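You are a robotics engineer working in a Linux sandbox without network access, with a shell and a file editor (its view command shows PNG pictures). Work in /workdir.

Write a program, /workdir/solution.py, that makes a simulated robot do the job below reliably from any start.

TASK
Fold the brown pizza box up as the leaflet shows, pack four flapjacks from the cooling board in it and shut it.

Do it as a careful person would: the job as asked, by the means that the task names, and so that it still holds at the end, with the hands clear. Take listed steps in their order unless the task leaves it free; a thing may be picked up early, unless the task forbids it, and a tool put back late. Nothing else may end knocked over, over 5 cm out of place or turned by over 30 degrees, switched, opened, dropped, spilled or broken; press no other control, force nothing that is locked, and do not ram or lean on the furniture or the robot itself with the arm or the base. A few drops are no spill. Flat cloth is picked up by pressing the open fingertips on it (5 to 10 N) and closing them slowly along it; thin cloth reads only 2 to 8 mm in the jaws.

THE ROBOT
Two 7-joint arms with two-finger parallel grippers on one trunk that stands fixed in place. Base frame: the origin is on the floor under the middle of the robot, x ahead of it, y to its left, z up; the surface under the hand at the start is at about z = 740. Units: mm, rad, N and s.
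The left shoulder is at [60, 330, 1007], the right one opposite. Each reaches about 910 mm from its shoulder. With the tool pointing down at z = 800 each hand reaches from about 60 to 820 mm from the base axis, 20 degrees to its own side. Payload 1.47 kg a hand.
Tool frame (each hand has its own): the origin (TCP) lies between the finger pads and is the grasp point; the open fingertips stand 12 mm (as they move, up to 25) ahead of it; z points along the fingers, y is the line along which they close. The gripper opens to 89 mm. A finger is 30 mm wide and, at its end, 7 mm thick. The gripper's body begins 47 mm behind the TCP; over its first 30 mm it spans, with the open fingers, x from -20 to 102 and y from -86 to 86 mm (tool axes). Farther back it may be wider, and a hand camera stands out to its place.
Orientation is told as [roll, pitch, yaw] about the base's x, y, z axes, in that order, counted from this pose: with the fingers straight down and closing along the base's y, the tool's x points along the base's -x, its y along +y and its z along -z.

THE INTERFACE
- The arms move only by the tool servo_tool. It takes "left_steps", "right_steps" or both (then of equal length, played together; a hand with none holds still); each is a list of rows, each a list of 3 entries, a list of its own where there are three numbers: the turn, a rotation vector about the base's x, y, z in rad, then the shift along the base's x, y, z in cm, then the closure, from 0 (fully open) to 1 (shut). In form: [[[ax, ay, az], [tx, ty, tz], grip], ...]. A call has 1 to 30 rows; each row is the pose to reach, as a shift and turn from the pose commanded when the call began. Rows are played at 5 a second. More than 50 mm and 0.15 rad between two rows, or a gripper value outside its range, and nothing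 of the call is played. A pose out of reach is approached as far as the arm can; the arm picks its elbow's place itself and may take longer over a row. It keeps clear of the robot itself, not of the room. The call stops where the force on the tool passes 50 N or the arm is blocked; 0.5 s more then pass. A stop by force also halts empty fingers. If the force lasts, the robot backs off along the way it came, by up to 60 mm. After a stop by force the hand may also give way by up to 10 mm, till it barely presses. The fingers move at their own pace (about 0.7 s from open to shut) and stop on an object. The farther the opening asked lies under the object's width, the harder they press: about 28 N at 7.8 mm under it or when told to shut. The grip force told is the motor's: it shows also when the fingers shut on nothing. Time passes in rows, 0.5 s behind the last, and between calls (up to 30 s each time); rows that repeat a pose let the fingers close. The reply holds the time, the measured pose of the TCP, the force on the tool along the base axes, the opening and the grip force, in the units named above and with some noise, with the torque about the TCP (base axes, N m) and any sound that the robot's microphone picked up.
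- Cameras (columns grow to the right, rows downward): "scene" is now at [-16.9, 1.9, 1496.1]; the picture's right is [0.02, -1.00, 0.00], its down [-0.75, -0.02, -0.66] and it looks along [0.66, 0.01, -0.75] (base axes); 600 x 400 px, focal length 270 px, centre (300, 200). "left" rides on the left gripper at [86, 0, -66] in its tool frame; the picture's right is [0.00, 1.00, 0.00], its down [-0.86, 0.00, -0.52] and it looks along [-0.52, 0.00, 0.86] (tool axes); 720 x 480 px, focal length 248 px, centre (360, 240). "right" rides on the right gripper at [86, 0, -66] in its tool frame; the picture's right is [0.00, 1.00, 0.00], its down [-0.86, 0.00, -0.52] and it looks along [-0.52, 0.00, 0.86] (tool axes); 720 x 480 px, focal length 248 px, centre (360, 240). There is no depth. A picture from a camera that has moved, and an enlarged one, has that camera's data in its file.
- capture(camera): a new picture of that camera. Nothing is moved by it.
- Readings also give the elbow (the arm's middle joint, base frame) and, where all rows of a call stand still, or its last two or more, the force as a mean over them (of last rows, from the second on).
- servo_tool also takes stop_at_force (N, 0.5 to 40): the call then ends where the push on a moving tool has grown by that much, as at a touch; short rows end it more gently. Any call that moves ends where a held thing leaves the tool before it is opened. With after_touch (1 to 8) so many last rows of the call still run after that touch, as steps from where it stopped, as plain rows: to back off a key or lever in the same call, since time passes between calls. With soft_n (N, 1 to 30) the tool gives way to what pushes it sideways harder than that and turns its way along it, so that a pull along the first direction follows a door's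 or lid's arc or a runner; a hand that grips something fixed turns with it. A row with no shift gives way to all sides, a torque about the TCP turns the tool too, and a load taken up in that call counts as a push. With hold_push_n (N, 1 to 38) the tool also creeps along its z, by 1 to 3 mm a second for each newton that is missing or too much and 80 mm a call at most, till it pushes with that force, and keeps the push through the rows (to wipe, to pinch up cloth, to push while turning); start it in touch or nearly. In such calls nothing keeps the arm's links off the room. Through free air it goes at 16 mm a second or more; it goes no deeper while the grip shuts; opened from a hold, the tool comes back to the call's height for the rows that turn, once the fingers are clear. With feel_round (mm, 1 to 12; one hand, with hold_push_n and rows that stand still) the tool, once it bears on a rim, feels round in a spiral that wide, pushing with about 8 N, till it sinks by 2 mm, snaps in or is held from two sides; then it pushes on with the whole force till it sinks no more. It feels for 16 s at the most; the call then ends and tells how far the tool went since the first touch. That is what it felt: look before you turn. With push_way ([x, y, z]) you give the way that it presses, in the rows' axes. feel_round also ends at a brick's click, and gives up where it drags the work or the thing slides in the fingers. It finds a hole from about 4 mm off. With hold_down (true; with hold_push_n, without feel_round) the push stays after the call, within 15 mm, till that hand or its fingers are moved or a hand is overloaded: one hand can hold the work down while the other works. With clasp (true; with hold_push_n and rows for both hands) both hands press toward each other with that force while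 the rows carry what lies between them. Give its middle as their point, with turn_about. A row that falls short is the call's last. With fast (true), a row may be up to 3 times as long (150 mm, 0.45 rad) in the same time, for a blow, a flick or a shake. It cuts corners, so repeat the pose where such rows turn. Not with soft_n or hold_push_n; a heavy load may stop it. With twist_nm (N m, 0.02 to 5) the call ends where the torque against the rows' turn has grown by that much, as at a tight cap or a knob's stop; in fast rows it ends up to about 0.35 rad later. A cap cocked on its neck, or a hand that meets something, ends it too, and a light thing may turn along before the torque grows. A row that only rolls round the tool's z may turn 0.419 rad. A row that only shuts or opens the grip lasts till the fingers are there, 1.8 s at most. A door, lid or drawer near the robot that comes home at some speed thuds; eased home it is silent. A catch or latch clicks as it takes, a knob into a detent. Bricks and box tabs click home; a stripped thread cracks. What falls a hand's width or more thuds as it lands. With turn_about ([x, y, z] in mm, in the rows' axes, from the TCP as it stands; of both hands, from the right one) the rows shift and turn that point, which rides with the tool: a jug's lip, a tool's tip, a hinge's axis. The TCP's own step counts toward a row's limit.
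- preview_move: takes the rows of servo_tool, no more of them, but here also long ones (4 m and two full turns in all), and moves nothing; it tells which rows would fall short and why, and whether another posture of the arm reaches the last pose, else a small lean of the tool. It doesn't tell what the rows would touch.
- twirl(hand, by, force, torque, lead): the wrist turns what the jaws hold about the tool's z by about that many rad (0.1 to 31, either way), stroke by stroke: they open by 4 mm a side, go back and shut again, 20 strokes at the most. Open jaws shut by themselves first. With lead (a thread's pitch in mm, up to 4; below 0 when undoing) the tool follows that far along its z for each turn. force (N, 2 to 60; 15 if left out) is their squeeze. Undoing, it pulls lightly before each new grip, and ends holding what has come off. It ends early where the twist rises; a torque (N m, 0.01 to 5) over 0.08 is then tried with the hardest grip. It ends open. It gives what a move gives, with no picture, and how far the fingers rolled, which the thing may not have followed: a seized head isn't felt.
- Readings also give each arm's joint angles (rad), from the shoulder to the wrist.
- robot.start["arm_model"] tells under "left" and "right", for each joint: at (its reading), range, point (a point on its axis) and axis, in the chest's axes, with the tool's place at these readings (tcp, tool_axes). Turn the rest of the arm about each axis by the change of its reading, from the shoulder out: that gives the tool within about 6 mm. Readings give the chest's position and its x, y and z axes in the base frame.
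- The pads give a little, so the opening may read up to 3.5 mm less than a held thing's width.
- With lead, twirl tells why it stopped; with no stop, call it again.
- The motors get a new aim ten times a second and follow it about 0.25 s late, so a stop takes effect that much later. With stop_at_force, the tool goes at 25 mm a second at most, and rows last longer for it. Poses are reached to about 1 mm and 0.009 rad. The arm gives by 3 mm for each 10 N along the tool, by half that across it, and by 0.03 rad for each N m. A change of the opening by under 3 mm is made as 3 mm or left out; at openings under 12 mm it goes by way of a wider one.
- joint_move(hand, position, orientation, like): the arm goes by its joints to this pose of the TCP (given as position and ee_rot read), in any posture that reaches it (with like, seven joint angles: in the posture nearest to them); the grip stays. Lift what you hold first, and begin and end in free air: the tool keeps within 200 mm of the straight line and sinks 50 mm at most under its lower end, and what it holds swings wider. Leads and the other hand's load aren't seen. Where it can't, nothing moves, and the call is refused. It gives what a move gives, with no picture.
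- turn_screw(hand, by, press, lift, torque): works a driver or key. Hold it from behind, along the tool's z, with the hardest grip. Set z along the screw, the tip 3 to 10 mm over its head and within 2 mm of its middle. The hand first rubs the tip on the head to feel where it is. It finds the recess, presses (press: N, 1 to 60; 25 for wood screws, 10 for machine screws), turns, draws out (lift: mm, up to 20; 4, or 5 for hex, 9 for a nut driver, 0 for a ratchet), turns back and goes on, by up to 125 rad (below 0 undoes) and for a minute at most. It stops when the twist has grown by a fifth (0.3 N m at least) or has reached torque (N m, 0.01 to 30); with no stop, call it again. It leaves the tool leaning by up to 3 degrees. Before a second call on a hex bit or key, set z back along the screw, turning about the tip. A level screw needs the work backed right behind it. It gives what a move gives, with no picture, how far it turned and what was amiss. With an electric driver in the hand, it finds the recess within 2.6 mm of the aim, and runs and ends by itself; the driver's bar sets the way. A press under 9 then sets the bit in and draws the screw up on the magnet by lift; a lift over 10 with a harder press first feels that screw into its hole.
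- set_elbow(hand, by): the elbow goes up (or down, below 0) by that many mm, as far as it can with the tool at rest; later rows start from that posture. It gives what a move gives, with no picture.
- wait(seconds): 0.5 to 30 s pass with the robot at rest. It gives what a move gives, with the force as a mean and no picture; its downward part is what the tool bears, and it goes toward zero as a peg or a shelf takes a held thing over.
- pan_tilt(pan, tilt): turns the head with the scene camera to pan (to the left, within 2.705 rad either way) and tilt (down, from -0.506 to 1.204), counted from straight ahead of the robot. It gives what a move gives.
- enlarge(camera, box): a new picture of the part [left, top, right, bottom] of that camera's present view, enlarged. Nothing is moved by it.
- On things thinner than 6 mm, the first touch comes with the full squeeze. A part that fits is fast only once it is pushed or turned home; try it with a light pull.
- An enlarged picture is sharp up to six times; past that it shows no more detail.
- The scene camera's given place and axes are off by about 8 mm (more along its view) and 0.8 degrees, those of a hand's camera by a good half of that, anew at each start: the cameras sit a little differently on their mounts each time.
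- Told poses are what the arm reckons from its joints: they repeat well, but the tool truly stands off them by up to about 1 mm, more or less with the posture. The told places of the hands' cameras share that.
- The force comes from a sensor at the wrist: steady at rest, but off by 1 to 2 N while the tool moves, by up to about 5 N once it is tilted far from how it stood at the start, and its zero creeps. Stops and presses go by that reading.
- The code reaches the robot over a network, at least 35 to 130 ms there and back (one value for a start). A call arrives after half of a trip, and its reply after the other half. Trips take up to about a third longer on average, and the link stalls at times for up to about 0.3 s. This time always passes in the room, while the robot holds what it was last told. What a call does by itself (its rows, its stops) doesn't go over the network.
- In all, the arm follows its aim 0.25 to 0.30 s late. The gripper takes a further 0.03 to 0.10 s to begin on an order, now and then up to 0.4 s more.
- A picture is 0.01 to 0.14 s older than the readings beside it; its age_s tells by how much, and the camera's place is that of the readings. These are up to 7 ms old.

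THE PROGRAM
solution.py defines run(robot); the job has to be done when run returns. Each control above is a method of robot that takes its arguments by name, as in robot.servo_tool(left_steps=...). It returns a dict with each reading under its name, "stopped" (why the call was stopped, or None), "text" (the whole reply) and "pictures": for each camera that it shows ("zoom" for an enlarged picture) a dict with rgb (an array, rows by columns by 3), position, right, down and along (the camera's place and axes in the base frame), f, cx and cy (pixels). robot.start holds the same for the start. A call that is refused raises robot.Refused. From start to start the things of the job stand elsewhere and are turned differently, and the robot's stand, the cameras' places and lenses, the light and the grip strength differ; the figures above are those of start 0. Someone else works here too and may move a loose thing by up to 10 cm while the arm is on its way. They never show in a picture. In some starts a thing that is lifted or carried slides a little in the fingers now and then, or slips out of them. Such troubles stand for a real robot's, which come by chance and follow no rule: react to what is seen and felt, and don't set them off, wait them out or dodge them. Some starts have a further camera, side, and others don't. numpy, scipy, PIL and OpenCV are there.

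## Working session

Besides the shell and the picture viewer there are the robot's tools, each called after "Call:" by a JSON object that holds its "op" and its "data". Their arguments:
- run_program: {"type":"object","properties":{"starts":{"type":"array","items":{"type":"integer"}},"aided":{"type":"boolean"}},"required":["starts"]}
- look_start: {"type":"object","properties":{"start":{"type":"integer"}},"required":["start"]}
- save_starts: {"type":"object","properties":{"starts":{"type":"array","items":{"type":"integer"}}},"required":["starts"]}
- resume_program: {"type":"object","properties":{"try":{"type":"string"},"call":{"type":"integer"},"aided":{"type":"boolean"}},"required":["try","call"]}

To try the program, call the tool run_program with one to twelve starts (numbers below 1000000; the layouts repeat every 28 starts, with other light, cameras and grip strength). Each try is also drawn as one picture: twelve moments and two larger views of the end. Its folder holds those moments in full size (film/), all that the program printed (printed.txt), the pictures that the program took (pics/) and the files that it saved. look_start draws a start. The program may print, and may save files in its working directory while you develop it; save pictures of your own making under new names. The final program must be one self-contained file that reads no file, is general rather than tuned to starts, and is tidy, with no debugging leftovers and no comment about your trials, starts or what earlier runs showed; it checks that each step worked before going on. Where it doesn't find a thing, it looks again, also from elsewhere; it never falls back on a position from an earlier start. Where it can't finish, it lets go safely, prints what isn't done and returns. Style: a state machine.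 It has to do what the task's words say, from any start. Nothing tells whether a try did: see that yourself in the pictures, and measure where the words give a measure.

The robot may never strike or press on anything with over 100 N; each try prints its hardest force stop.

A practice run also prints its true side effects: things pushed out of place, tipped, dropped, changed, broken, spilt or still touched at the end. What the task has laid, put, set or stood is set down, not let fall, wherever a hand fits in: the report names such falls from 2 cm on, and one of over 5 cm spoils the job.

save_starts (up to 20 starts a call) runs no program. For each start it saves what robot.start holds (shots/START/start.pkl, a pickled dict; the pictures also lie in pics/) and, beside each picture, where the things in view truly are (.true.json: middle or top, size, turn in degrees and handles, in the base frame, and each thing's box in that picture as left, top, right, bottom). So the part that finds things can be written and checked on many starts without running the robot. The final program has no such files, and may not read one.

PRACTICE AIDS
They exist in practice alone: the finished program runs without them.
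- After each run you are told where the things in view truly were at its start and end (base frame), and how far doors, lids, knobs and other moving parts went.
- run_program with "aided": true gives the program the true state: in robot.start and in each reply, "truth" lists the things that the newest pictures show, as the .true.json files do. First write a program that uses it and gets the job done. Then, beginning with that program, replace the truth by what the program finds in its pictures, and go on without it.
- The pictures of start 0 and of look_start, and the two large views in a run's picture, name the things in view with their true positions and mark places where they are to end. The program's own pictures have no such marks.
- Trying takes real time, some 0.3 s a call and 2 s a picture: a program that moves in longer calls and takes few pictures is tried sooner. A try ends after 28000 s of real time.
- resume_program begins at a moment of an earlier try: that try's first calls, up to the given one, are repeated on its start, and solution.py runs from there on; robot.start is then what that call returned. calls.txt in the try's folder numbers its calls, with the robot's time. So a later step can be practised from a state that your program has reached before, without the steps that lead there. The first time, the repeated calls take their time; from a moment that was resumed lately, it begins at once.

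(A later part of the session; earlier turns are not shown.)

Call:
{"op": "run_program", "data": {"starts": [2,19,8,0,3], "aided": true}}

```text
start 2: the program ran to its end; ended at 537 s after 286 calls; force stops 0; side effects: bake box front is still touched; bake box inner is still touched; picture: runs/066_start2/film.png
truly, at the start (base frame, mm): brown pizza box middle [482.0, -66.0, 741.0], turned -179.0 degrees; flapjack middle [516.0, 267.0, 759.0], turned 104.0 degrees; brown pizza box inside top [482.0, -67.0, 743.0], turned -179.0 degrees; flapjack middle [596.0, 254.0, 759.0], turned 94.0 degrees; flapjack middle [443.0, 232.0, 759.0], turned 97.0 degrees; flapjack middle [669.0, 289.0, 759.0], turned 101.0 degrees; brown pizza box back wall middle [483.0, -166.0, 741.0], turned to -0.0 degrees (shut 90.0, open 0.0); brown pizza box right side middle [376.0, -67.0, 741.0], turned to -0.0 degrees (shut 90.0, open 0.0); brown pizza box right back ear middle [377.0, -167.0, 741.0], turned to 0.0 degrees (shut 90.0, open 0.0); brown pizza box front wall middle [481.0, 35.0, 741.0], turned to -0.0 degrees (shut 90.0, open 0.0); brown pizza box left side middle [587.0, -65.0, 741.0], turned to -0.0 degrees (shut 90.0, open 0.0); brown pizza box left back ear middle [588.0, -165.0, 741.0], turned to 0.0 degrees (shut 90.0, open 0.0); brown pizza box right front ear middle [375.0, 36.0, 741.0], turned to -0.0 degrees (shut 90.0, open 0.0); brown pizza box lid middle [484.0, -262.0, 741.0], turned to 0.0 degrees (shut 90.0, open 0.0); brown pizza box wall top middle [481.0, 63.0, 741.0], turned to -0.0 degrees (shut 90.0, open 0.0); brown pizza box right lid wing middle [388.0, -266.0, 741.0], turned to 0.0 degrees (shut 90.0, open 0.0)
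truly, at the end (base frame, mm): brown pizza box middle [521.0, -44.0, 742.0], turned 179.0 degrees; flapjack middle [516.0, 267.0, 759.0], turned 104.0 degrees; brown pizza box inside top [521.0, -46.0, 743.0], turned 179.0 degrees; flapjack middle [596.0, 254.0, 759.0], turned 94.0 degrees; flapjack middle [443.0, 232.0, 759.0], turned 97.0 degrees; flapjack middle [669.0, 289.0, 759.0], turned 101.0 degrees; brown pizza box wall top middle [521.0, 29.0, 790.0], turned to 87.2 degrees (shut 90.0, open 0.0); brown pizza box inner wall middle [521.0, 26.0, 767.0], turned to 93.3 degrees (shut 90.0, open 0.0); brown pizza box front wall middle [521.0, 32.0, 766.0], turned to 89.5 degrees (shut 90.0, open 0.0); brown pizza box left front ear middle [574.0, 29.0, 766.0], turned to 89.6 degrees (shut 90.0, open 0.0); brown pizza box right front ear middle [469.0, 30.0, 766.0], turned to 89.6 degrees (shut 90.0, open 0.0); brown pizza box left side middle [602.0, -45.0, 766.0], turned to 89.2 degrees (shut 90.0, open 0.0); brown pizza box right side middle [439.0, -44.0, 766.0], turned to 89.2 degrees (shut 90.0, open 0.0); brown pizza box left back ear middle [576.0, -125.0, 766.0], turned to 74.5 degrees (shut 90.0, open 0.0); brown pizza box right back ear middle [464.0, -124.0, 766.0], turned to 74.3 degrees (shut 90.0, open 0.0); brown pizza box back wall middle [520.0, -145.0, 742.0], turned to -0.2 degrees (shut 90.0, open 0.0)
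truly, parts that move: brown pizza box back wall turns from 90 (shut) to 0 (open) degrees: -0 at the start, -2.1 to 0.1 on the way, -0.2 at the end; brown pizza box right side turns from 90 (shut) to 0 (open) degrees: -0 at the start, -0 to 148.8 on the way, 89.2 at the end; brown pizza box right back ear turns from 90 (shut) to 0 (open) degrees: 0 at the start, -36.9 to 157.9 on the way, 74.3 at the end; brown pizza box front wall turns from 90 (shut) to 0 (open) degrees: -0 at the start, -0 to 92 on the way, 89.5 at the end; brown pizza box left side turns from 90 (shut) to 0 (open) degrees: -0 at the start, -0 to 144.5 on the way, 89.2 at the end; brown pizza box left back ear turns from 90 (shut) to 0 (open) degrees: 0 at the start, -23.3 to 158.7 on the way, 74.5 at the end; brown pizza box right front ear turns from 90 (shut) to 0 (open) degrees: -0 at the start, -37 to 143.7 on the way, 89.6 at the end; brown pizza box lid turns from 90 (shut) to 0 (open) degrees: 0 at the start, -0.5 to 96.9 on the way, 29.7 at the end

start 19: the program ran to its end; ended at 566 s after 316 calls; force stops 0; side effects: bake box front is still touched; bake box inner is still touched; picture: runs/066_start19/film.png
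truly, at the start (base frame, mm): brown pizza box middle [648.0, -78.0, 741.0], turned -168.0 degrees; flapjack middle [723.0, 179.0, 759.0], turned -88.0 degrees; brown pizza box inside top [648.0, -80.0, 743.0], turned -168.0 degrees; flapjack middle [648.0, 208.0, 759.0], turned -98.0 degrees; flapjack middle [801.0, 197.0, 759.0], turned -96.0 degrees; flapjack middle [569.0, 190.0, 759.0], turned -92.0 degrees; brown pizza box right side middle [544.0, -100.0, 741.0], turned to -0.0 degrees (shut 90.0, open 0.0); brown pizza box right back ear middle [565.0, -198.0, 741.0], turned to 0.0 degrees (shut 90.0, open 0.0); brown pizza box right front ear middle [523.0, 0.0, 741.0], turned to -0.0 degrees (shut 90.0, open 0.0); brown pizza box right lid wing middle [596.0, -293.0, 741.0], turned to 0.0 degrees (shut 90.0, open 0.0); brown pizza box back wall middle [669.0, -177.0, 741.0], turned to -0.0 degrees (shut 90.0, open 0.0); brown pizza box front wall middle [627.0, 20.0, 741.0], turned to -0.0 degrees (shut 90.0, open 0.0); brown pizza box inner wall middle [616.0, 74.0, 741.0], turned to 0.0 degrees (shut 90.0, open 0.0); cooling board middle [685.0, 194.0, 745.0], turned -94.0 degrees; brown pizza box wall top middle [621.0, 47.0, 741.0], turned to -0.0 degrees (shut 90.0, open 0.0); brown pizza box lid middle [688.0, -270.0, 741.0], turned to 0.0 degrees (shut 90.0, open 0.0)
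truly, at the end (base frame, mm): brown pizza box middle [510.0, -44.0, 742.0], turned -179.0 degrees; flapjack middle [723.0, 179.0, 759.0], turned -88.0 degrees; brown pizza box inside top [510.0, -45.0, 743.0], turned -179.0 degrees; flapjack middle [648.0, 208.0, 759.0], turned -98.0 degrees; flapjack middle [801.0, 197.0, 759.0], turned -96.0 degrees; flapjack middle [569.0, 190.0, 759.0], turned -92.0 degrees; brown pizza box wall top middle [508.0, 30.0, 790.0], turned to 88.2 degrees (shut 90.0, open 0.0); brown pizza box inner wall middle [508.0, 27.0, 766.0], turned to 92.4 degrees (shut 90.0, open 0.0); brown pizza box front wall middle [508.0, 33.0, 766.0], turned to 89.6 degrees (shut 90.0, open 0.0); brown pizza box right front ear middle [455.0, 28.0, 766.0], turned to 89.6 degrees (shut 90.0, open 0.0); brown pizza box left front ear middle [561.0, 31.0, 766.0], turned to 89.6 degrees (shut 90.0, open 0.0); brown pizza box right side middle [428.0, -46.0, 766.0], turned to 89.2 degrees (shut 90.0, open 0.0); brown pizza box left side middle [592.0, -42.0, 766.0], turned to 89.2 degrees (shut 90.0, open 0.0); brown pizza box right back ear middle [456.0, -125.0, 766.0], turned to 75.1 degrees (shut 90.0, open 0.0); brown pizza box left back ear middle [567.0, -122.0, 766.0], turned to 76.1 degrees (shut 90.0, open 0.0); brown pizza box back wall middle [512.0, -144.0, 742.0], turned to -0.0 degrees (shut 90.0, open 0.0)
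truly, parts that move: brown pizza box right side turns from 90 (shut) to 0 (open) degrees: -0 at the start, -0 to 151.1 on the way, 89.2 at the end; brown pizza box right back ear turns from 90 (shut) to 0 (open) degrees: 0 at the start, -46.2 to 159.3 on the way, 75.1 at the end; brown pizza box right front ear turns from 90 (shut) to 0 (open) degrees: -0 at the start, -46.2 to 144.6 on the way, 89.6 at the end; brown pizza box right lid wing turns from 90 (shut) to 0 (open) degrees: 0 at the start, 0 to 158.1 on the way, 94.2 at the end; brown pizza box back wall turns from 90 (shut) to 0 (open) degrees: -0 at the start, -2.1 to 0.2 on the way, -0 at the end; brown pizza box front wall turns from 90 (shut) to 0 (open) degrees: -0 at the start, -0 to 91.6 on the way, 89.6 at the end; brown pizza box inner wall turns from 90 (shut) to 0 (open) degrees: 0 at the start, 0 to 111.1 on the way, 92.4 at the end; brown pizza box wall top turns from 90 (shut) to 0 (open) degrees: -0 at the start, -0 to 90.4 on the way, 88.2 at the end

start 8: the program ran to its end; ended at 608 s after 333 calls; force stops 0; side effects: flapjack is still touched; picture: runs/066_start8/film.png
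truly, at the start (base frame, mm): brown pizza box middle [567.0, -76.0, 741.0], turned 142.0 degrees; flapjack middle [707.0, 151.0, 759.0], turned -134.0 degrees; brown pizza box inside top [566.0, -78.0, 743.0], turned 142.0 degrees; flapjack middle [594.0, 255.0, 759.0], turned -136.0 degrees; flapjack middle [634.0, 185.0, 759.0], turned -126.0 degrees; flapjack middle [521.0, 289.0, 759.0], turned -130.0 degrees; cooling board middle [614.0, 220.0, 745.0], turned -132.0 degrees; brown pizza box right front ear middle [545.0, 69.0, 741.0], turned to -0.0 degrees (shut 90.0, open 0.0); brown pizza box right back ear middle [422.0, -92.0, 741.0], turned to 0.0 degrees (shut 90.0, open 0.0); brown pizza box right lid wing middle [370.0, -176.0, 741.0], turned to 0.0 degrees (shut 90.0, open 0.0); brown pizza box lid middle [447.0, -232.0, 741.0], turned to 0.0 degrees (shut 90.0, open 0.0); brown pizza box back wall middle [505.0, -156.0, 741.0], turned to -0.0 degrees (shut 90.0, open 0.0); brown pizza box right side middle [483.0, -12.0, 741.0], turned to -0.0 degrees (shut 90.0, open 0.0); brown pizza box lid flap middle [391.0, -304.0, 741.0], turned to 0.0 degrees (shut 90.0, open 0.0); brown pizza box inner wall middle [661.0, 47.0, 741.0], turned to 0.0 degrees (shut 90.0, open 0.0); brown pizza box wall top middle [645.0, 25.0, 741.0], turned to -0.0 degrees (shut 90.0, open 0.0)
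truly, at the end (base frame, mm): brown pizza box middle [509.0, -307.0, 741.0], turned -179.0 degrees; flapjack middle [540.0, -279.0, 752.0], turned -90.0 degrees; brown pizza box inside top [509.0, -309.0, 743.0], turned -179.0 degrees; flapjack middle [678.0, 161.0, 759.0], turned -126.0 degrees; flapjack middle [521.0, 289.0, 759.0], turned -130.0 degrees; flapjack middle [594.0, 255.0, 759.0], turned -136.0 degrees; cooling board middle [614.0, 220.0, 745.0], turned -132.0 degrees; brown pizza box right lid wing middle [436.0, -475.0, 826.0], turned to 96.6 degrees (shut 90.0, open 0.0); brown pizza box lid flap middle [512.0, -535.0, 871.0], turned to 67.0 degrees (shut 90.0, open 0.0); brown pizza box lid middle [511.0, -482.0, 809.0], turned to 5.4 degrees (shut 90.0, open 0.0); brown pizza box right back ear middle [455.0, -380.0, 766.0], turned to 92.7 degrees (shut 90.0, open 0.0); brown pizza box left lid wing middle [586.0, -473.0, 826.0], turned to 96.4 degrees (shut 90.0, open 0.0); brown pizza box right side middle [427.0, -308.0, 766.0], turned to 89.1 degrees (shut 90.0, open 0.0); brown pizza box back wall middle [510.0, -405.0, 754.0], turned to 31.3 degrees (shut 90.0, open 0.0); brown pizza box left back ear middle [565.0, -379.0, 766.0], turned to 92.3 degrees (shut 90.0, open 0.0); brown pizza box wall top middle [508.0, -234.0, 790.0], turned to 84.8 degrees (shut 90.0, open 0.0)
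truly, parts that move: brown pizza box right front ear turns from 90 (shut) to 0 (open) degrees: -0 at the start, -28.8 to 143.9 on the way, 89.6 at the end; brown pizza box right back ear turns from 90 (shut) to 0 (open) degrees: 0 at the start, -28.8 to 160.7 on the way, 92.7 at the end; brown pizza box right lid wing turns from 90 (shut) to 0 (open) degrees: 0 at the start, 0 to 162 on the way, 96.6 at the end; brown pizza box lid turns from 90 (shut) to 0 (open) degrees: 0 at the start, -2.2 to 22.4 on the way, 5.4 at the end; brown pizza box back wall turns from 90 (shut) to 0 (open) degrees: -0 at the start, -1.3 to 39.9 on the way, 31.3 at the end; brown pizza box right side turns from 90 (shut) to 0 (open) degrees: -0 at the start, -0 to 146.9 on the way, 89.1 at the end; brown pizza box lid flap turns from 90 (shut) to 0 (open) degrees: 0 at the start, 0 to 116.9 on the way, 67 at the end; brown pizza box inner wall turns from 90 (shut) to 0 (open) degrees: 0 at the start, 0 to 109.2 on the way, 94.3 at the end

start 0: the program ran to its end; ended at 737 s after 472 calls; force stops 0; side effects: flapjack is still touched; picture: runs/066_start0/film.png
truly, at the start (base frame, mm): brown pizza box middle [599.0, -243.0, 741.0], turned 6.0 degrees; flapjack middle [563.0, 287.0, 759.0], turned -95.0 degrees; brown pizza box inside top [598.0, -241.0, 743.0], turned 6.0 degrees; flapjack middle [717.0, 285.0, 759.0], turned -92.0 degrees; flapjack middle [485.0, 264.0, 759.0], turned -88.0 degrees; flapjack middle [639.0, 262.0, 759.0], turned -85.0 degrees; brown pizza box left back ear middle [483.0, -155.0, 741.0], turned to 0.0 degrees (shut 90.0, open 0.0); brown pizza box left lid wing middle [482.0, -55.0, 741.0], turned to 0.0 degrees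 (shut 90.0, open 0.0); brown pizza box left side middle [493.0, -255.0, 741.0], turned to -0.0 degrees (shut 90.0, open 0.0); brown pizza box back wall middle [588.0, -143.0, 741.0], turned to -0.0 degrees (shut 90.0, open 0.0); brown pizza box lid middle [577.0, -48.0, 741.0], turned to 0.0 degrees (shut 90.0, open 0.0); brown pizza box left front ear middle [505.0, -356.0, 741.0], turned to -0.0 degrees (shut 90.0, open 0.0); brown pizza box lid flap middle [567.0, 42.0, 741.0], turned to 0.0 degrees (shut 90.0, open 0.0); brown pizza box right back ear middle [692.0, -132.0, 741.0], turned to 0.0 degrees (shut 90.0, open 0.0); brown pizza box front wall middle [610.0, -343.0, 741.0], turned to -0.0 degrees (shut 90.0, open 0.0); brown pizza box right lid wing middle [672.0, -35.0, 741.0], turned to 0.0 degrees (shut 90.0, open 0.0)
truly, at the end (base frame, mm): brown pizza box middle [531.0, -299.0, 741.0], turned -180.0 degrees; flapjack middle [560.0, -271.0, 752.0], turned -89.0 degrees; brown pizza box inside top [531.0, -301.0, 743.0], turned -180.0 degrees; flapjack middle [690.0, 264.0, 759.0], turned -85.0 degrees; flapjack middle [485.0, 264.0, 759.0], turned -88.0 degrees; flapjack middle [563.0, 287.0, 759.0], turned -95.0 degrees; cooling board middle [601.0, 275.0, 745.0], turned -91.0 degrees; brown pizza box right lid wing middle [457.0, -465.0, 826.0], turned to 94.9 degrees (shut 90.0, open 0.0); brown pizza box lid flap middle [533.0, -525.0, 872.0], turned to 68.3 degrees (shut 90.0, open 0.0); brown pizza box lid middle [532.0, -474.0, 810.0], turned to 5.9 degrees (shut 90.0, open 0.0); brown pizza box right back ear middle [477.0, -372.0, 766.0], turned to 90.4 degrees (shut 90.0, open 0.0); brown pizza box left lid wing middle [607.0, -464.0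, 826.0], turned to 98.0 degrees (shut 90.0, open 0.0); brown pizza box right side middle [449.0, -300.0, 766.0], turned to 89.1 degrees (shut 90.0, open 0.0); brown pizza box back wall middle [532.0, -396.0, 754.0], turned to 31.4 degrees (shut 90.0, open 0.0); brown pizza box left back ear middle [587.0, -370.0, 766.0], turned to 93.0 degrees (shut 90.0, open 0.0); brown pizza box wall top middle [531.0, -225.0, 790.0], turned to 84.2 degrees (shut 90.0, open 0.0)
truly, parts that move: brown pizza box left back ear turns from 90 (shut) to 0 (open) degrees: 0 at the start, -30.7 to 161.3 on the way, 93 at the end; brown pizza box left lid wing turns from 90 (shut) to 0 (open) degrees: 0 at the start, -0.1 to 164.4 on the way, 98 at the end; brown pizza box left side turns from 90 (shut) to 0 (open) degrees: -0 at the start, -0 to 147.4 on the way, 89.1 at the end; brown pizza box back wall turns from 90 (shut) to 0 (open) degrees: -0 at the start, -1.1 to 40 on the way, 31.4 at the end; brown pizza box lid turns from 90 (shut) to 0 (open) degrees: 0 at the start, -2.9 to 23.6 on the way, 5.9 at the end; brown pizza box left front ear turns from 90 (shut) to 0 (open) degrees: -0 at the start, -30.7 to 144.7 on the way, 89.6 at the end; brown pizza box lid flap turns from 90 (shut) to 0 (open) degrees: 0 at the start, 0 to 118.2 on the way, 68.3 at the end; brown pizza box right back ear turns from 90 (shut) to 0 (open) degrees: 0 at the start, -27.9 to 158.4 on the way, 90.4 at the end

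start 3: the program ran to its end; ended at 232 s after 144 calls; force stops 0; side effects: bake box is still touched; picture: runs/066_start3/film.png
truly, at the start (base frame, mm): brown pizza box middle [539.0, -63.0, 741.0], turned 169.0 degrees; flapjack middle [728.0, 210.0, 759.0], turned -92.0 degrees; brown pizza box inside top [539.0, -65.0, 743.0], turned 169.0 degrees; flapjack middle [882.0, 217.0, 759.0], turned -89.0 degrees; flapjack middle [652.0, 183.0, 759.0], turned -85.0 degrees; flapjack middle [806.0, 189.0, 759.0], turned -82.0 degrees; brown pizza box right back ear middle [417.0, -142.0, 741.0], turned to 0.0 degrees (shut 90.0, open 0.0); brown pizza box right side middle [435.0, -43.0, 741.0], turned to -0.0 degrees (shut 90.0, open 0.0); brown pizza box back wall middle [520.0, -162.0, 741.0], turned to -0.0 degrees (shut 90.0, open 0.0); brown pizza box right lid wing middle [408.0, -241.0, 741.0], turned to 0.0 degrees (shut 90.0, open 0.0); brown pizza box lid middle [503.0, -256.0, 741.0], turned to -0.0 degrees (shut 90.0, open 0.0); brown pizza box right front ear middle [455.0, 57.0, 741.0], turned to -0.0 degrees (shut 90.0, open 0.0); brown pizza box left back ear middle [624.0, -181.0, 741.0], turned to 0.0 degrees (shut 90.0, open 0.0); brown pizza box front wall middle [558.0, 36.0, 741.0], turned to -0.0 degrees (shut 90.0, open 0.0); brown pizza box left side middle [643.0, -83.0, 741.0], turned to -0.0 degrees (shut 90.0, open 0.0); brown pizza box wall top middle [563.0, 63.0, 741.0], turned to -0.0 degrees (shut 90.0, open 0.0)
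truly, at the end (base frame, mm): brown pizza box middle [512.0, -89.0, 741.0], turned 180.0 degrees; flapjack middle [728.0, 210.0, 759.0], turned -92.0 degrees; brown pizza box inside top [512.0, -91.0, 743.0], turned 180.0 degrees; flapjack middle [882.0, 217.0, 759.0], turned -89.0 degrees; flapjack middle [652.0, 183.0, 759.0], turned -85.0 degrees; flapjack middle [806.0, 189.0, 759.0], turned -82.0 degrees; brown pizza box front wall middle [513.0, 12.0, 742.0], turned to 0.0 degrees (shut 90.0, open 0.0); brown pizza box wall top middle [513.0, 39.0, 742.0], turned to -0.0 degrees (shut 90.0, open 0.0); brown pizza box left front ear middle [602.0, 12.0, 765.0], turned to -11.4 degrees (shut 90.0, open 0.0); brown pizza box left side middle [596.0, -90.0, 766.0], turned to 84.1 degrees (shut 90.0, open 0.0); brown pizza box inner wall middle [513.0, 66.0, 742.0], turned to 0.0 degrees (shut 90.0, open 0.0); brown pizza box right side middle [432.0, -89.0, 766.0], turned to 92.2 degrees (shut 90.0, open 0.0); brown pizza box right front ear middle [417.0, 10.0, 766.0], turned to -31.7 degrees (shut 90.0, open 0.0); brown pizza box back wall middle [512.0, -190.0, 741.0], turned to 0.0 degrees (shut 90.0, open 0.0); brown pizza box left back ear middle [601.0, -189.0, 765.0], turned to -11.3 degrees (shut 90.0, open 0.0); brown pizza box right back ear middle [417.0, -185.0, 766.0], turned to -31.7 degrees (shut 90.0, open 0.0)
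truly, parts that move: brown pizza box right back ear turns from 90 (shut) to 0 (open) degrees: 0 at the start, -58 to 0 on the way, -31.7 at the end; brown pizza box right side turns from 90 (shut) to 0 (open) degrees: -0 at the start, -0 to 154.3 on the way, 92.2 at the end; brown pizza box back wall turns from 90 (shut) to 0 (open) degrees: -0 at the start, -0 to -0 on the way, 0 at the end; brown pizza box right lid wing turns from 90 (shut) to 0 (open) degrees: 0 at the start, 0 to 0 on the way, 0 at the end; brown pizza box lid turns from 90 (shut) to 0 (open) degrees: -0 at the start, -0 to -0 on the way, 0 at the end; brown pizza box right front ear turns from 90 (shut) to 0 (open) degrees: -0 at the start, -58 to -0 on the way, -31.7 at the end; brown pizza box left back ear turns from 90 (shut) to 0 (open) degrees: 0 at the start, -26.7 to 0 on the way, -11.3 at the end; brown pizza box front wall turns from 90 (shut) to 0 (open) degrees: -0 at the start, -0 to 0.1 on the way, 0 at the end
```

```bash
cd /workdir && cat lg.sh && for s in 2 19 3; do echo "#### $s"; ./lg.sh 066_start$s 45; done
```

```text
#!/bin/bash
# lg.sh RUN [n] [pattern to drop]
grep -v "^ *File\|^ *\^\|^ *~\|Traceback\|^ *return\|^ *if \|^ *state\|^ *job\|^$\|^SystemExit" /workdir/runs/$1/log.txt | grep -v "${3:-zzzz}" | sed 's/ tilt 0//; s/staged\///; s/; the commanded pose is now the measured one//' | cut -c1-${W:-150} | tail -${2:-30}
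#### 2
#69 t=102 hold_down:locate (524 -83 179.6) err (1.8 -3.0 -0.4) fside 90/85 ffear -12/-9 fbear -12/-9
#73 t=107 fold_sides:locate (525 -84 179.3) err (3.0 -3.7 0.3) fside 90/85 ffear -12/-9 fbear -12/-9
#87 t=138 check:measure (525 -84 179.3) err (-2.0 -3.7 -0.7) fside 90/85 ffear -12/-9 nside 93/88 nfear -12/-18 nbear -12/-18 fbear -12/-9
== fold_ears 88 t=140
#90 t=141 fold_ears:locate (526 -84 181.0) err (-1.0 -3.6 1.0) fside 90/85 ffear -12/-9 nside 93/88 nfear -12/-18 nbear -12/-18 fbear -12/-9
#100 t=169 check:measure (526 -84 181.0) err (-1.0 -3.6 1.0) fside 83/79 ffear -12/-9 nfear -12/-18 fbear 89/92
#105 t=175 hold_down:locate (523 -73 181.2) err (1.0 2.1 0.2) fbear 89/92 fside 83/79 ffear -12/-9 nfear -12/-17
#109 t=180 fold_ears:locate (524 -73 181.3) err (1.5 1.3 0.3) fbear 89/92 fside 83/79 ffear -12/-9 nfear -12/-17
#119 t=208 check:measure (524 -73 181.3) err (0.5 2.3 -0.7) fbear 89/92 nfear 80/83
== fold_front 120 t=209
#122 t=212 fold_front:locate (523 -74 181.4) err (0.4 1.5 -0.6) fbear 89/92 nfear 80/83
#129 t=227 check:measure (523 -74 181.4) err (0.4 1.5 -0.6) fbear 89/92 nfear 80/83
While rolling the front wall over: the inner wall does not roll over.
== recover 135 t=243
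   ! 137 recover/clear_hands/let_go stopped in row 3 (right hand): the held thing left the tool
#150 t=272 recover:measure (524 -76 181.5) err (1.1 0.4 0.5) wtop 85/70 iwall 80/109 fside 83/88 nside 83/90 fbear 89/74 fwall 100/90 nbear 94/74 nfea
#150 t=272 recover:measure (524 -76 181.6) err (1.0 0.4 0.6) wtop 85/70 iwall 80/109 fside 83/88 nside 83/90 fbear 89/74 fwall 100/90 nbear 94/74 nfea
== align: 151 t=275
== fold_front: 152 t=276
#156 t=283 hold_down:locate (520 -74 181.2) err (-3.5 1.6 0.2) fbear 89/74 nbear 94/74 wtop 85/70 fside 83/88 nside 83/90 iwall 80/109 fwall 100/90 ff
#160 t=288 fold_front:locate (520 -74 181.3) err (-2.9 1.7 0.3) nbear 94/74 fbear 89/74 nside 83/90 fside 83/88 iwall 80/109 wtop 85/70 fwall 100/90 n
   ! 170 fold_front/latch heard: click, click
#176 t=321 fold_front:locate (525 -77 181.2) err (1.7 -2.5 0.2) nbear 94/74 fbear 89/74
#177 t=321 check:measure (525 -77 181.2) err (1.7 -2.5 0.2) fwall 97/89 nbear 94/74 fbear 89/74
== align:: 178 t=322
#182 t=326 pinch_front:locate (525 -78 181.1) err (2.1 -3.1 0.1) fwall 97/89 fbear 89/74 nbear 94/74
#188 t=338 drag:locate (529 -64 179.8) err (1.4 -3.3 -0.2) fwall 97/90 fbear 89/74 nbear 94/74
== raise_lid 189 t=340
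#197 t=362 check:measure (529 -64 179.8) err (1.4 0.7 -0.2) fwall 97/90 fbear 89/74 nbear 94/74
== fold_lid_flaps 203 t=380
#207 t=387 hold_down:locate (529 -67 179.7) err (1.2 -1.7 -0.3) lid 0/11 nbear 94/74 bwall 8/-0 fbear 89/74
#211 t=392 hold_lid:locate (530 -70 179.7) err (2.5 -3.1 -0.3) tilt 1 lid 0/3 nbear 94/74 fbear 89/74
#225 t=422 check:measure (530 -70 179.7) err (0.5 -2.1 0.7) tilt 1 lid 0/3 nbear 94/74 fbear 89/74 fwing 100/96
#230 t=426 hold_down:locate (528 -60 179.8) err (1.5 -1.5 -0.2) lid 0/9 fwing 100/96 fbear 89/74 bwall 6/-2 nbear 94/74
#234 t=431 hold_lid:locate (528 -63 179.7) err (1.4 -2.3 -0.3) fbear 89/74 fwing 100/96 nbear 94/74
#248 t=461 check:measure (528 -63 179.7) err (0.4 -3.3 -0.3) fbear 89/74 fwing 100/96 nbear 94/74 nwing 103/97
#253 t=466 hold_down:locate (523 -56 180.5) err (1.4 -2.9 0.5) lid 0/8 nwing 103/97 fwing 100/96 bwall 6/-2 nbear 94/74 fbear 89/74
#257 t=472 hold_lid:locate (526 -59 180.4) err (1.9 -2.9 -0.6) nwing 103/97 nbear 94/74 fwing 100/96 fbear 89/74
#270 t=501 check:measure (526 -59 180.4) err (1.9 -2.9 -0.6) nwing 103/97 nbear 94/74 fwing 100/96 fbear 89/74 flap 73/66
#275 t=510 pinch_front:locate (522 -44 179.8) err (2.1 6.3 -0.2) fwall 97/89 fbear 89/74 flap 73/66 nbear 94/74
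#284 t=535 check:measure (522 -44 179.8) err (1.1 0.3 -0.2) wtop 90/87 iwall 90/93 fwall 97/90 fbear 89/74 nbear 94/74 bwall 9/-0
While folding the lid's wings and flap: the back wall stands at only 9 degrees.
== recover: 285 t=536
#286 t=536 end (522 -44 179.8) err (1.1 0.3 -0.2) wtop 90/87 iwall 90/93 fwall 97/90 fbear 89/74 nbear 94/74 bwall 9/-0
{'flap': 66.0, 'near wing': 97.0, 'lid': 1.6, 'far wing': 95.7, 'near back ear': 74.3, 'back wall': -0.2, 'far back ear': 74.5, 'far side': 89.2, 'nea
#### 19
#102 t=132 fold_sides:locate (515 -87 180.1) err (2.8 -0.9 -0.9) fside 90/86
#116 t=162 check:measure (515 -87 180.1) err (-3.2 -1.9 -1.9) fside 90/86 nside 70/89 nfear -12/-23 nbear -12/-23
== fold_ears 117 t=163
#119 t=164 fold_ears:locate (520 -85 181.5) err (2.8 -0.1 -0.5) fside 90/86 nside 70/89 nfear -12/-23 nbear -12/-23
#129 t=192 check:measure (520 -85 181.5) err (2.8 -0.1 -0.5) fside 83/80 nfear -12/-23 fbear 89/94 nbear 85/93
#134 t=198 hold_down:locate (514 -80 182.6) err (1.0 0.1 -0.4) fbear 89/94 nbear 85/93 fside 83/80 nfear -12/-23
#138 t=202 fold_ears:locate (514 -80 182.7) err (1.1 0.2 -0.3) nbear 85/93 fbear 89/94 fside 83/80 nfear -12/-23
#148 t=230 check:measure (514 -80 182.7) err (0.1 0.2 -0.3) nbear 85/93 fbear 89/94 nside 83/86 nfear 81/84
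== fold_front 149 t=232
#151 t=235 fold_front:locate (513 -81 182.7) err (-0.9 -0.7 -0.3) nbear 85/93 fbear 89/94 nside 83/86 nfear 81/84
#158 t=250 check:measure (513 -81 182.7) err (-0.9 0.3 -0.3) nbear 85/93 fbear 89/94 nfear 81/84
While rolling the front wall over: the inner wall does not roll over.
== recover 164 t=267
   ! 166 recover/clear_hands/let_go stopped in row 3 (right hand): the held thing left the tool
#179 t=299 recover:measure (511 -82 183.8) err (-3.0 -0.4 0.8) wtop 89/70 iwall 78/109 nside 83/90 fside 83/88 fbear 89/76 nbear 85/74 fwall 97/90 ffe
#179 t=299 recover:measure (511 -82 183.7) err (-3.0 -0.2 0.7) wtop 89/70 iwall 78/109 nside 83/90 fside 83/88 fbear 89/76 nbear 85/74 fwall 96/90 ffe
== align: 180 t=302
== fold_front: 181 t=303
#185 t=311 hold_down:locate (509 -82 182.5) err (-4.8 0.0 -0.5) nbear 85/74 fbear 89/76 nside 83/90 wtop 89/70 fside 83/88 iwall 78/109 fwall 96/90 nf
#189 t=316 fold_front:locate (510 -82 182.5) err (-5.5 -0.1 -0.5) nbear 85/74 fbear 89/76 nside 83/90 fside 83/88 iwall 78/109 wtop 89/70 fwall 96/90 
   ! 199 fold_front/latch heard: click, click
#205 t=351 fold_front:locate (516 -82 182.7) err (0.2 0.1 -0.3) nbear 85/74 fbear 89/76
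#206 t=351 check:measure (516 -82 182.7) err (0.2 0.1 -0.3) fwall 92/89 nbear 85/74 fbear 89/76
== align:: 207 t=352
#211 t=356 pinch_front:locate (516 -82 182.8) err (-0.3 -0.5 -0.2) fwall 92/89 fbear 89/76 nbear 85/74
#217 t=368 drag:locate (512 -61 180.3) err (0.9 -1.0 0.3) fbear 89/76 nbear 85/74
== raise_lid 218 t=369
#226 t=392 check:measure (512 -61 180.3) err (-0.1 0.0 -0.7) fbear 89/76 nbear 85/75
== fold_lid_flaps 232 t=409
#236 t=416 hold_down:locate (513 -61 180.2) err (1.0 0.4 -0.8) lid 0/11 nbear 85/75 bwall 8/-0 fbear 89/76
#240 t=421 hold_lid:locate (515 -64 180.6) err (1.5 -0.7 -0.4) tilt 1 lid 0/3 nbear 85/75 fbear 89/76
#254 t=450 check:measure (515 -64 180.6) err (-0.5 0.3 0.6) tilt 1 lid 0/3 nbear 85/75 fbear 89/76 fwing 101/97
#259 t=455 hold_down:locate (513 -56 180.4) err (0.1 -1.0 0.4) lid 0/9 fwing 101/97 fbear 89/76 bwall 6/-2 nbear 85/75
#263 t=460 hold_lid:locate (514 -58 180.7) err (0.2 -0.9 -0.3) fbear 89/76 fwing 101/97 nbear 85/75
   ! 267 fold_lid_flaps/fold_up stopped in row 4 (right hand): the held thing left the tool
#278 t=490 check:measure (514 -58 180.7) err (-1.8 -0.9 -1.3) fbear 89/76 fwing 101/96 nbear 85/75 nwing 105/94
#283 t=495 hold_down:locate (512 -51 181.8) err (1.3 -0.8 -0.2) nwing 105/94 lid 0/8 nbear 85/75 bwall 6/-2 fwing 101/96 fbear 89/76
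#287 t=501 hold_lid:locate (515 -54 182.2) err (0.9 -1.0 0.2) nwing 105/94 nbear 85/75 fwing 101/96 fbear 89/76
#300 t=530 check:measure (515 -54 182.2) err (0.9 -1.0 0.2) nwing 105/94 nbear 85/75 fwing 101/96 fbear 89/76
#305 t=540 pinch_front:locate (509 -44 181.3) err (-0.3 1.8 0.3) fwall 92/89 fbear 89/76 nbear 85/75
#314 t=564 check:measure (509 -44 181.3) err (-1.3 -0.2 0.3) nbear 85/75 fbear 89/76 bwall 10/-0
While folding the lid's wings and flap: the back wall stands at only 10 degrees.
== recover: 315 t=566
#316 t=566 end (509 -44 181.3) err (-1.3 -0.2 0.3) nbear 85/75 fbear 89/76 bwall 10/-0
{'near wing': 94.2, 'lid': 1.6, 'near back ear': 75.1, 'flap': 68.9, 'back wall': -0.0, 'far wing': 96.5, 'near side': 89.2, 'far back ear': 76.1, 'fa
#### 3
== survey 1 t=1
== align 25 t=41
#28 t=46 slide:locate (540 -65 169.2) err (1.4 -1.6 0.2)
#35 t=53   leg to 175 [51 92]/[ 78 130] (518 -87 173.2) err (1.1 -1.3 0.2)
#38 t=55   leg to 180 [49 92]/[ 80 126] (518 -87 177.4) err (1.4 -1.0 0.4)
#41 t=58 slide:locate (518 -87 177.4) err (0.5 -0.9 0.4)
== fold_sides 42 t=59
#46 t=63 hold_down:locate (517 -87 177.4) err (0.1 -1.2 0.4)
#50 t=68 fold_sides:locate (518 -87 177.3) err (0.8 -1.2 0.3)
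#64 t=99 check:measure (518 -87 177.3) err (2.8 -0.2 1.3) fside 91/86
#69 t=104 hold_down:locate (519 -84 176.3) err (3.6 -1.9 0.3) fside 91/86
#73 t=110 fold_sides:locate (520 -82 175.6) err (4.7 -0.2 -0.4) fside 91/86
#87 t=141 check:measure (520 -82 175.6) err (-1.3 -0.2 -2.4) fside 91/86 nside 65/90 nfear -12/-28 nbear -12/-28
While folding the sides up: the near side stands at only 65 degrees.
== recover 88 t=142
   ! 91 recover/clear_hands/let_go stopped in row 3 (left hand): the held thing left the tool
#102 t=169 recover:measure (521 -71 177.7) err (4.2 -1.2 -0.3) fside 90/84 nside -5/90 fbear -8/-11 nbear 5/-28 ffear -7/-11 nfear -12/-28
#102 t=169 recover:measure (521 -71 177.7) err (4.1 -1.3 -0.3) fside 90/84 nside -5/90 fbear -8/-11 nbear 5/-28 ffear -7/-11 nfear -12/-28
== align: 103 t=173
#106 t=177 slide:locate (521 -70 177.9) err (4.2 -0.2 -0.1) ffear -7/-11 nfear -12/-28 fside 90/84
#113 t=184   leg to 178 [36 67]/[ 73 144] (513 -85 178.3) err (2.1 1.3 0.3) ffear -7/-11 nfear -12/-28 fside 90/84
#116 t=186   leg to 180 [38 65]/[ 72 143] (513 -86 179.8) err (2.4 1.9 -0.2) ffear -7/-11 nfear -12/-28 fside 90/84
#119 t=188 slide:locate (514 -88 179.4) err (3.0 0.4 -0.6) ffear -7/-11 nfear -12/-28 nside -5/90
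== fold_sides: 120 t=190
#124 t=194 hold_down:locate (515 -88 178.8) err (4.1 0.1 -1.2) ffear -7/-11 fside 90/84 nside -5/90 nfear -12/-28 fbear -8/-11 nbear 5/-28
#128 t=199 fold_sides:locate (517 -89 178.6) err (4.6 -0.0 -1.4) ffear -7/-11 fside 90/84 nside -5/90 nfear -12/-28 fbear -8/-11 nbear 5/-28
#142 t=231 check:measure (517 -89 178.6) err (4.6 -0.0 -1.4) ffear -7/-11 fside 90/84 nside 61/92 nfear -12/-32 fbear -8/-11 nbear -12/-32
While folding the sides up: the near side stands at only 61 degrees.
== recover: 143 t=232
#144 t=232 end (517 -89 178.6) err (4.6 -0.0 -1.4) ffear -7/-11 fside 90/84 nside 61/92 nfear -12/-32 fbear -8/-11 nbear -12/-32
{'flap': -0.0, 'near wing': 0.0, 'lid': 0.0, 'far wing': 0.0, 'far back ear': -11.3, 'back wall': 0.0, 'near back ear': -31.7, 'far side': 84.1, 'near
```

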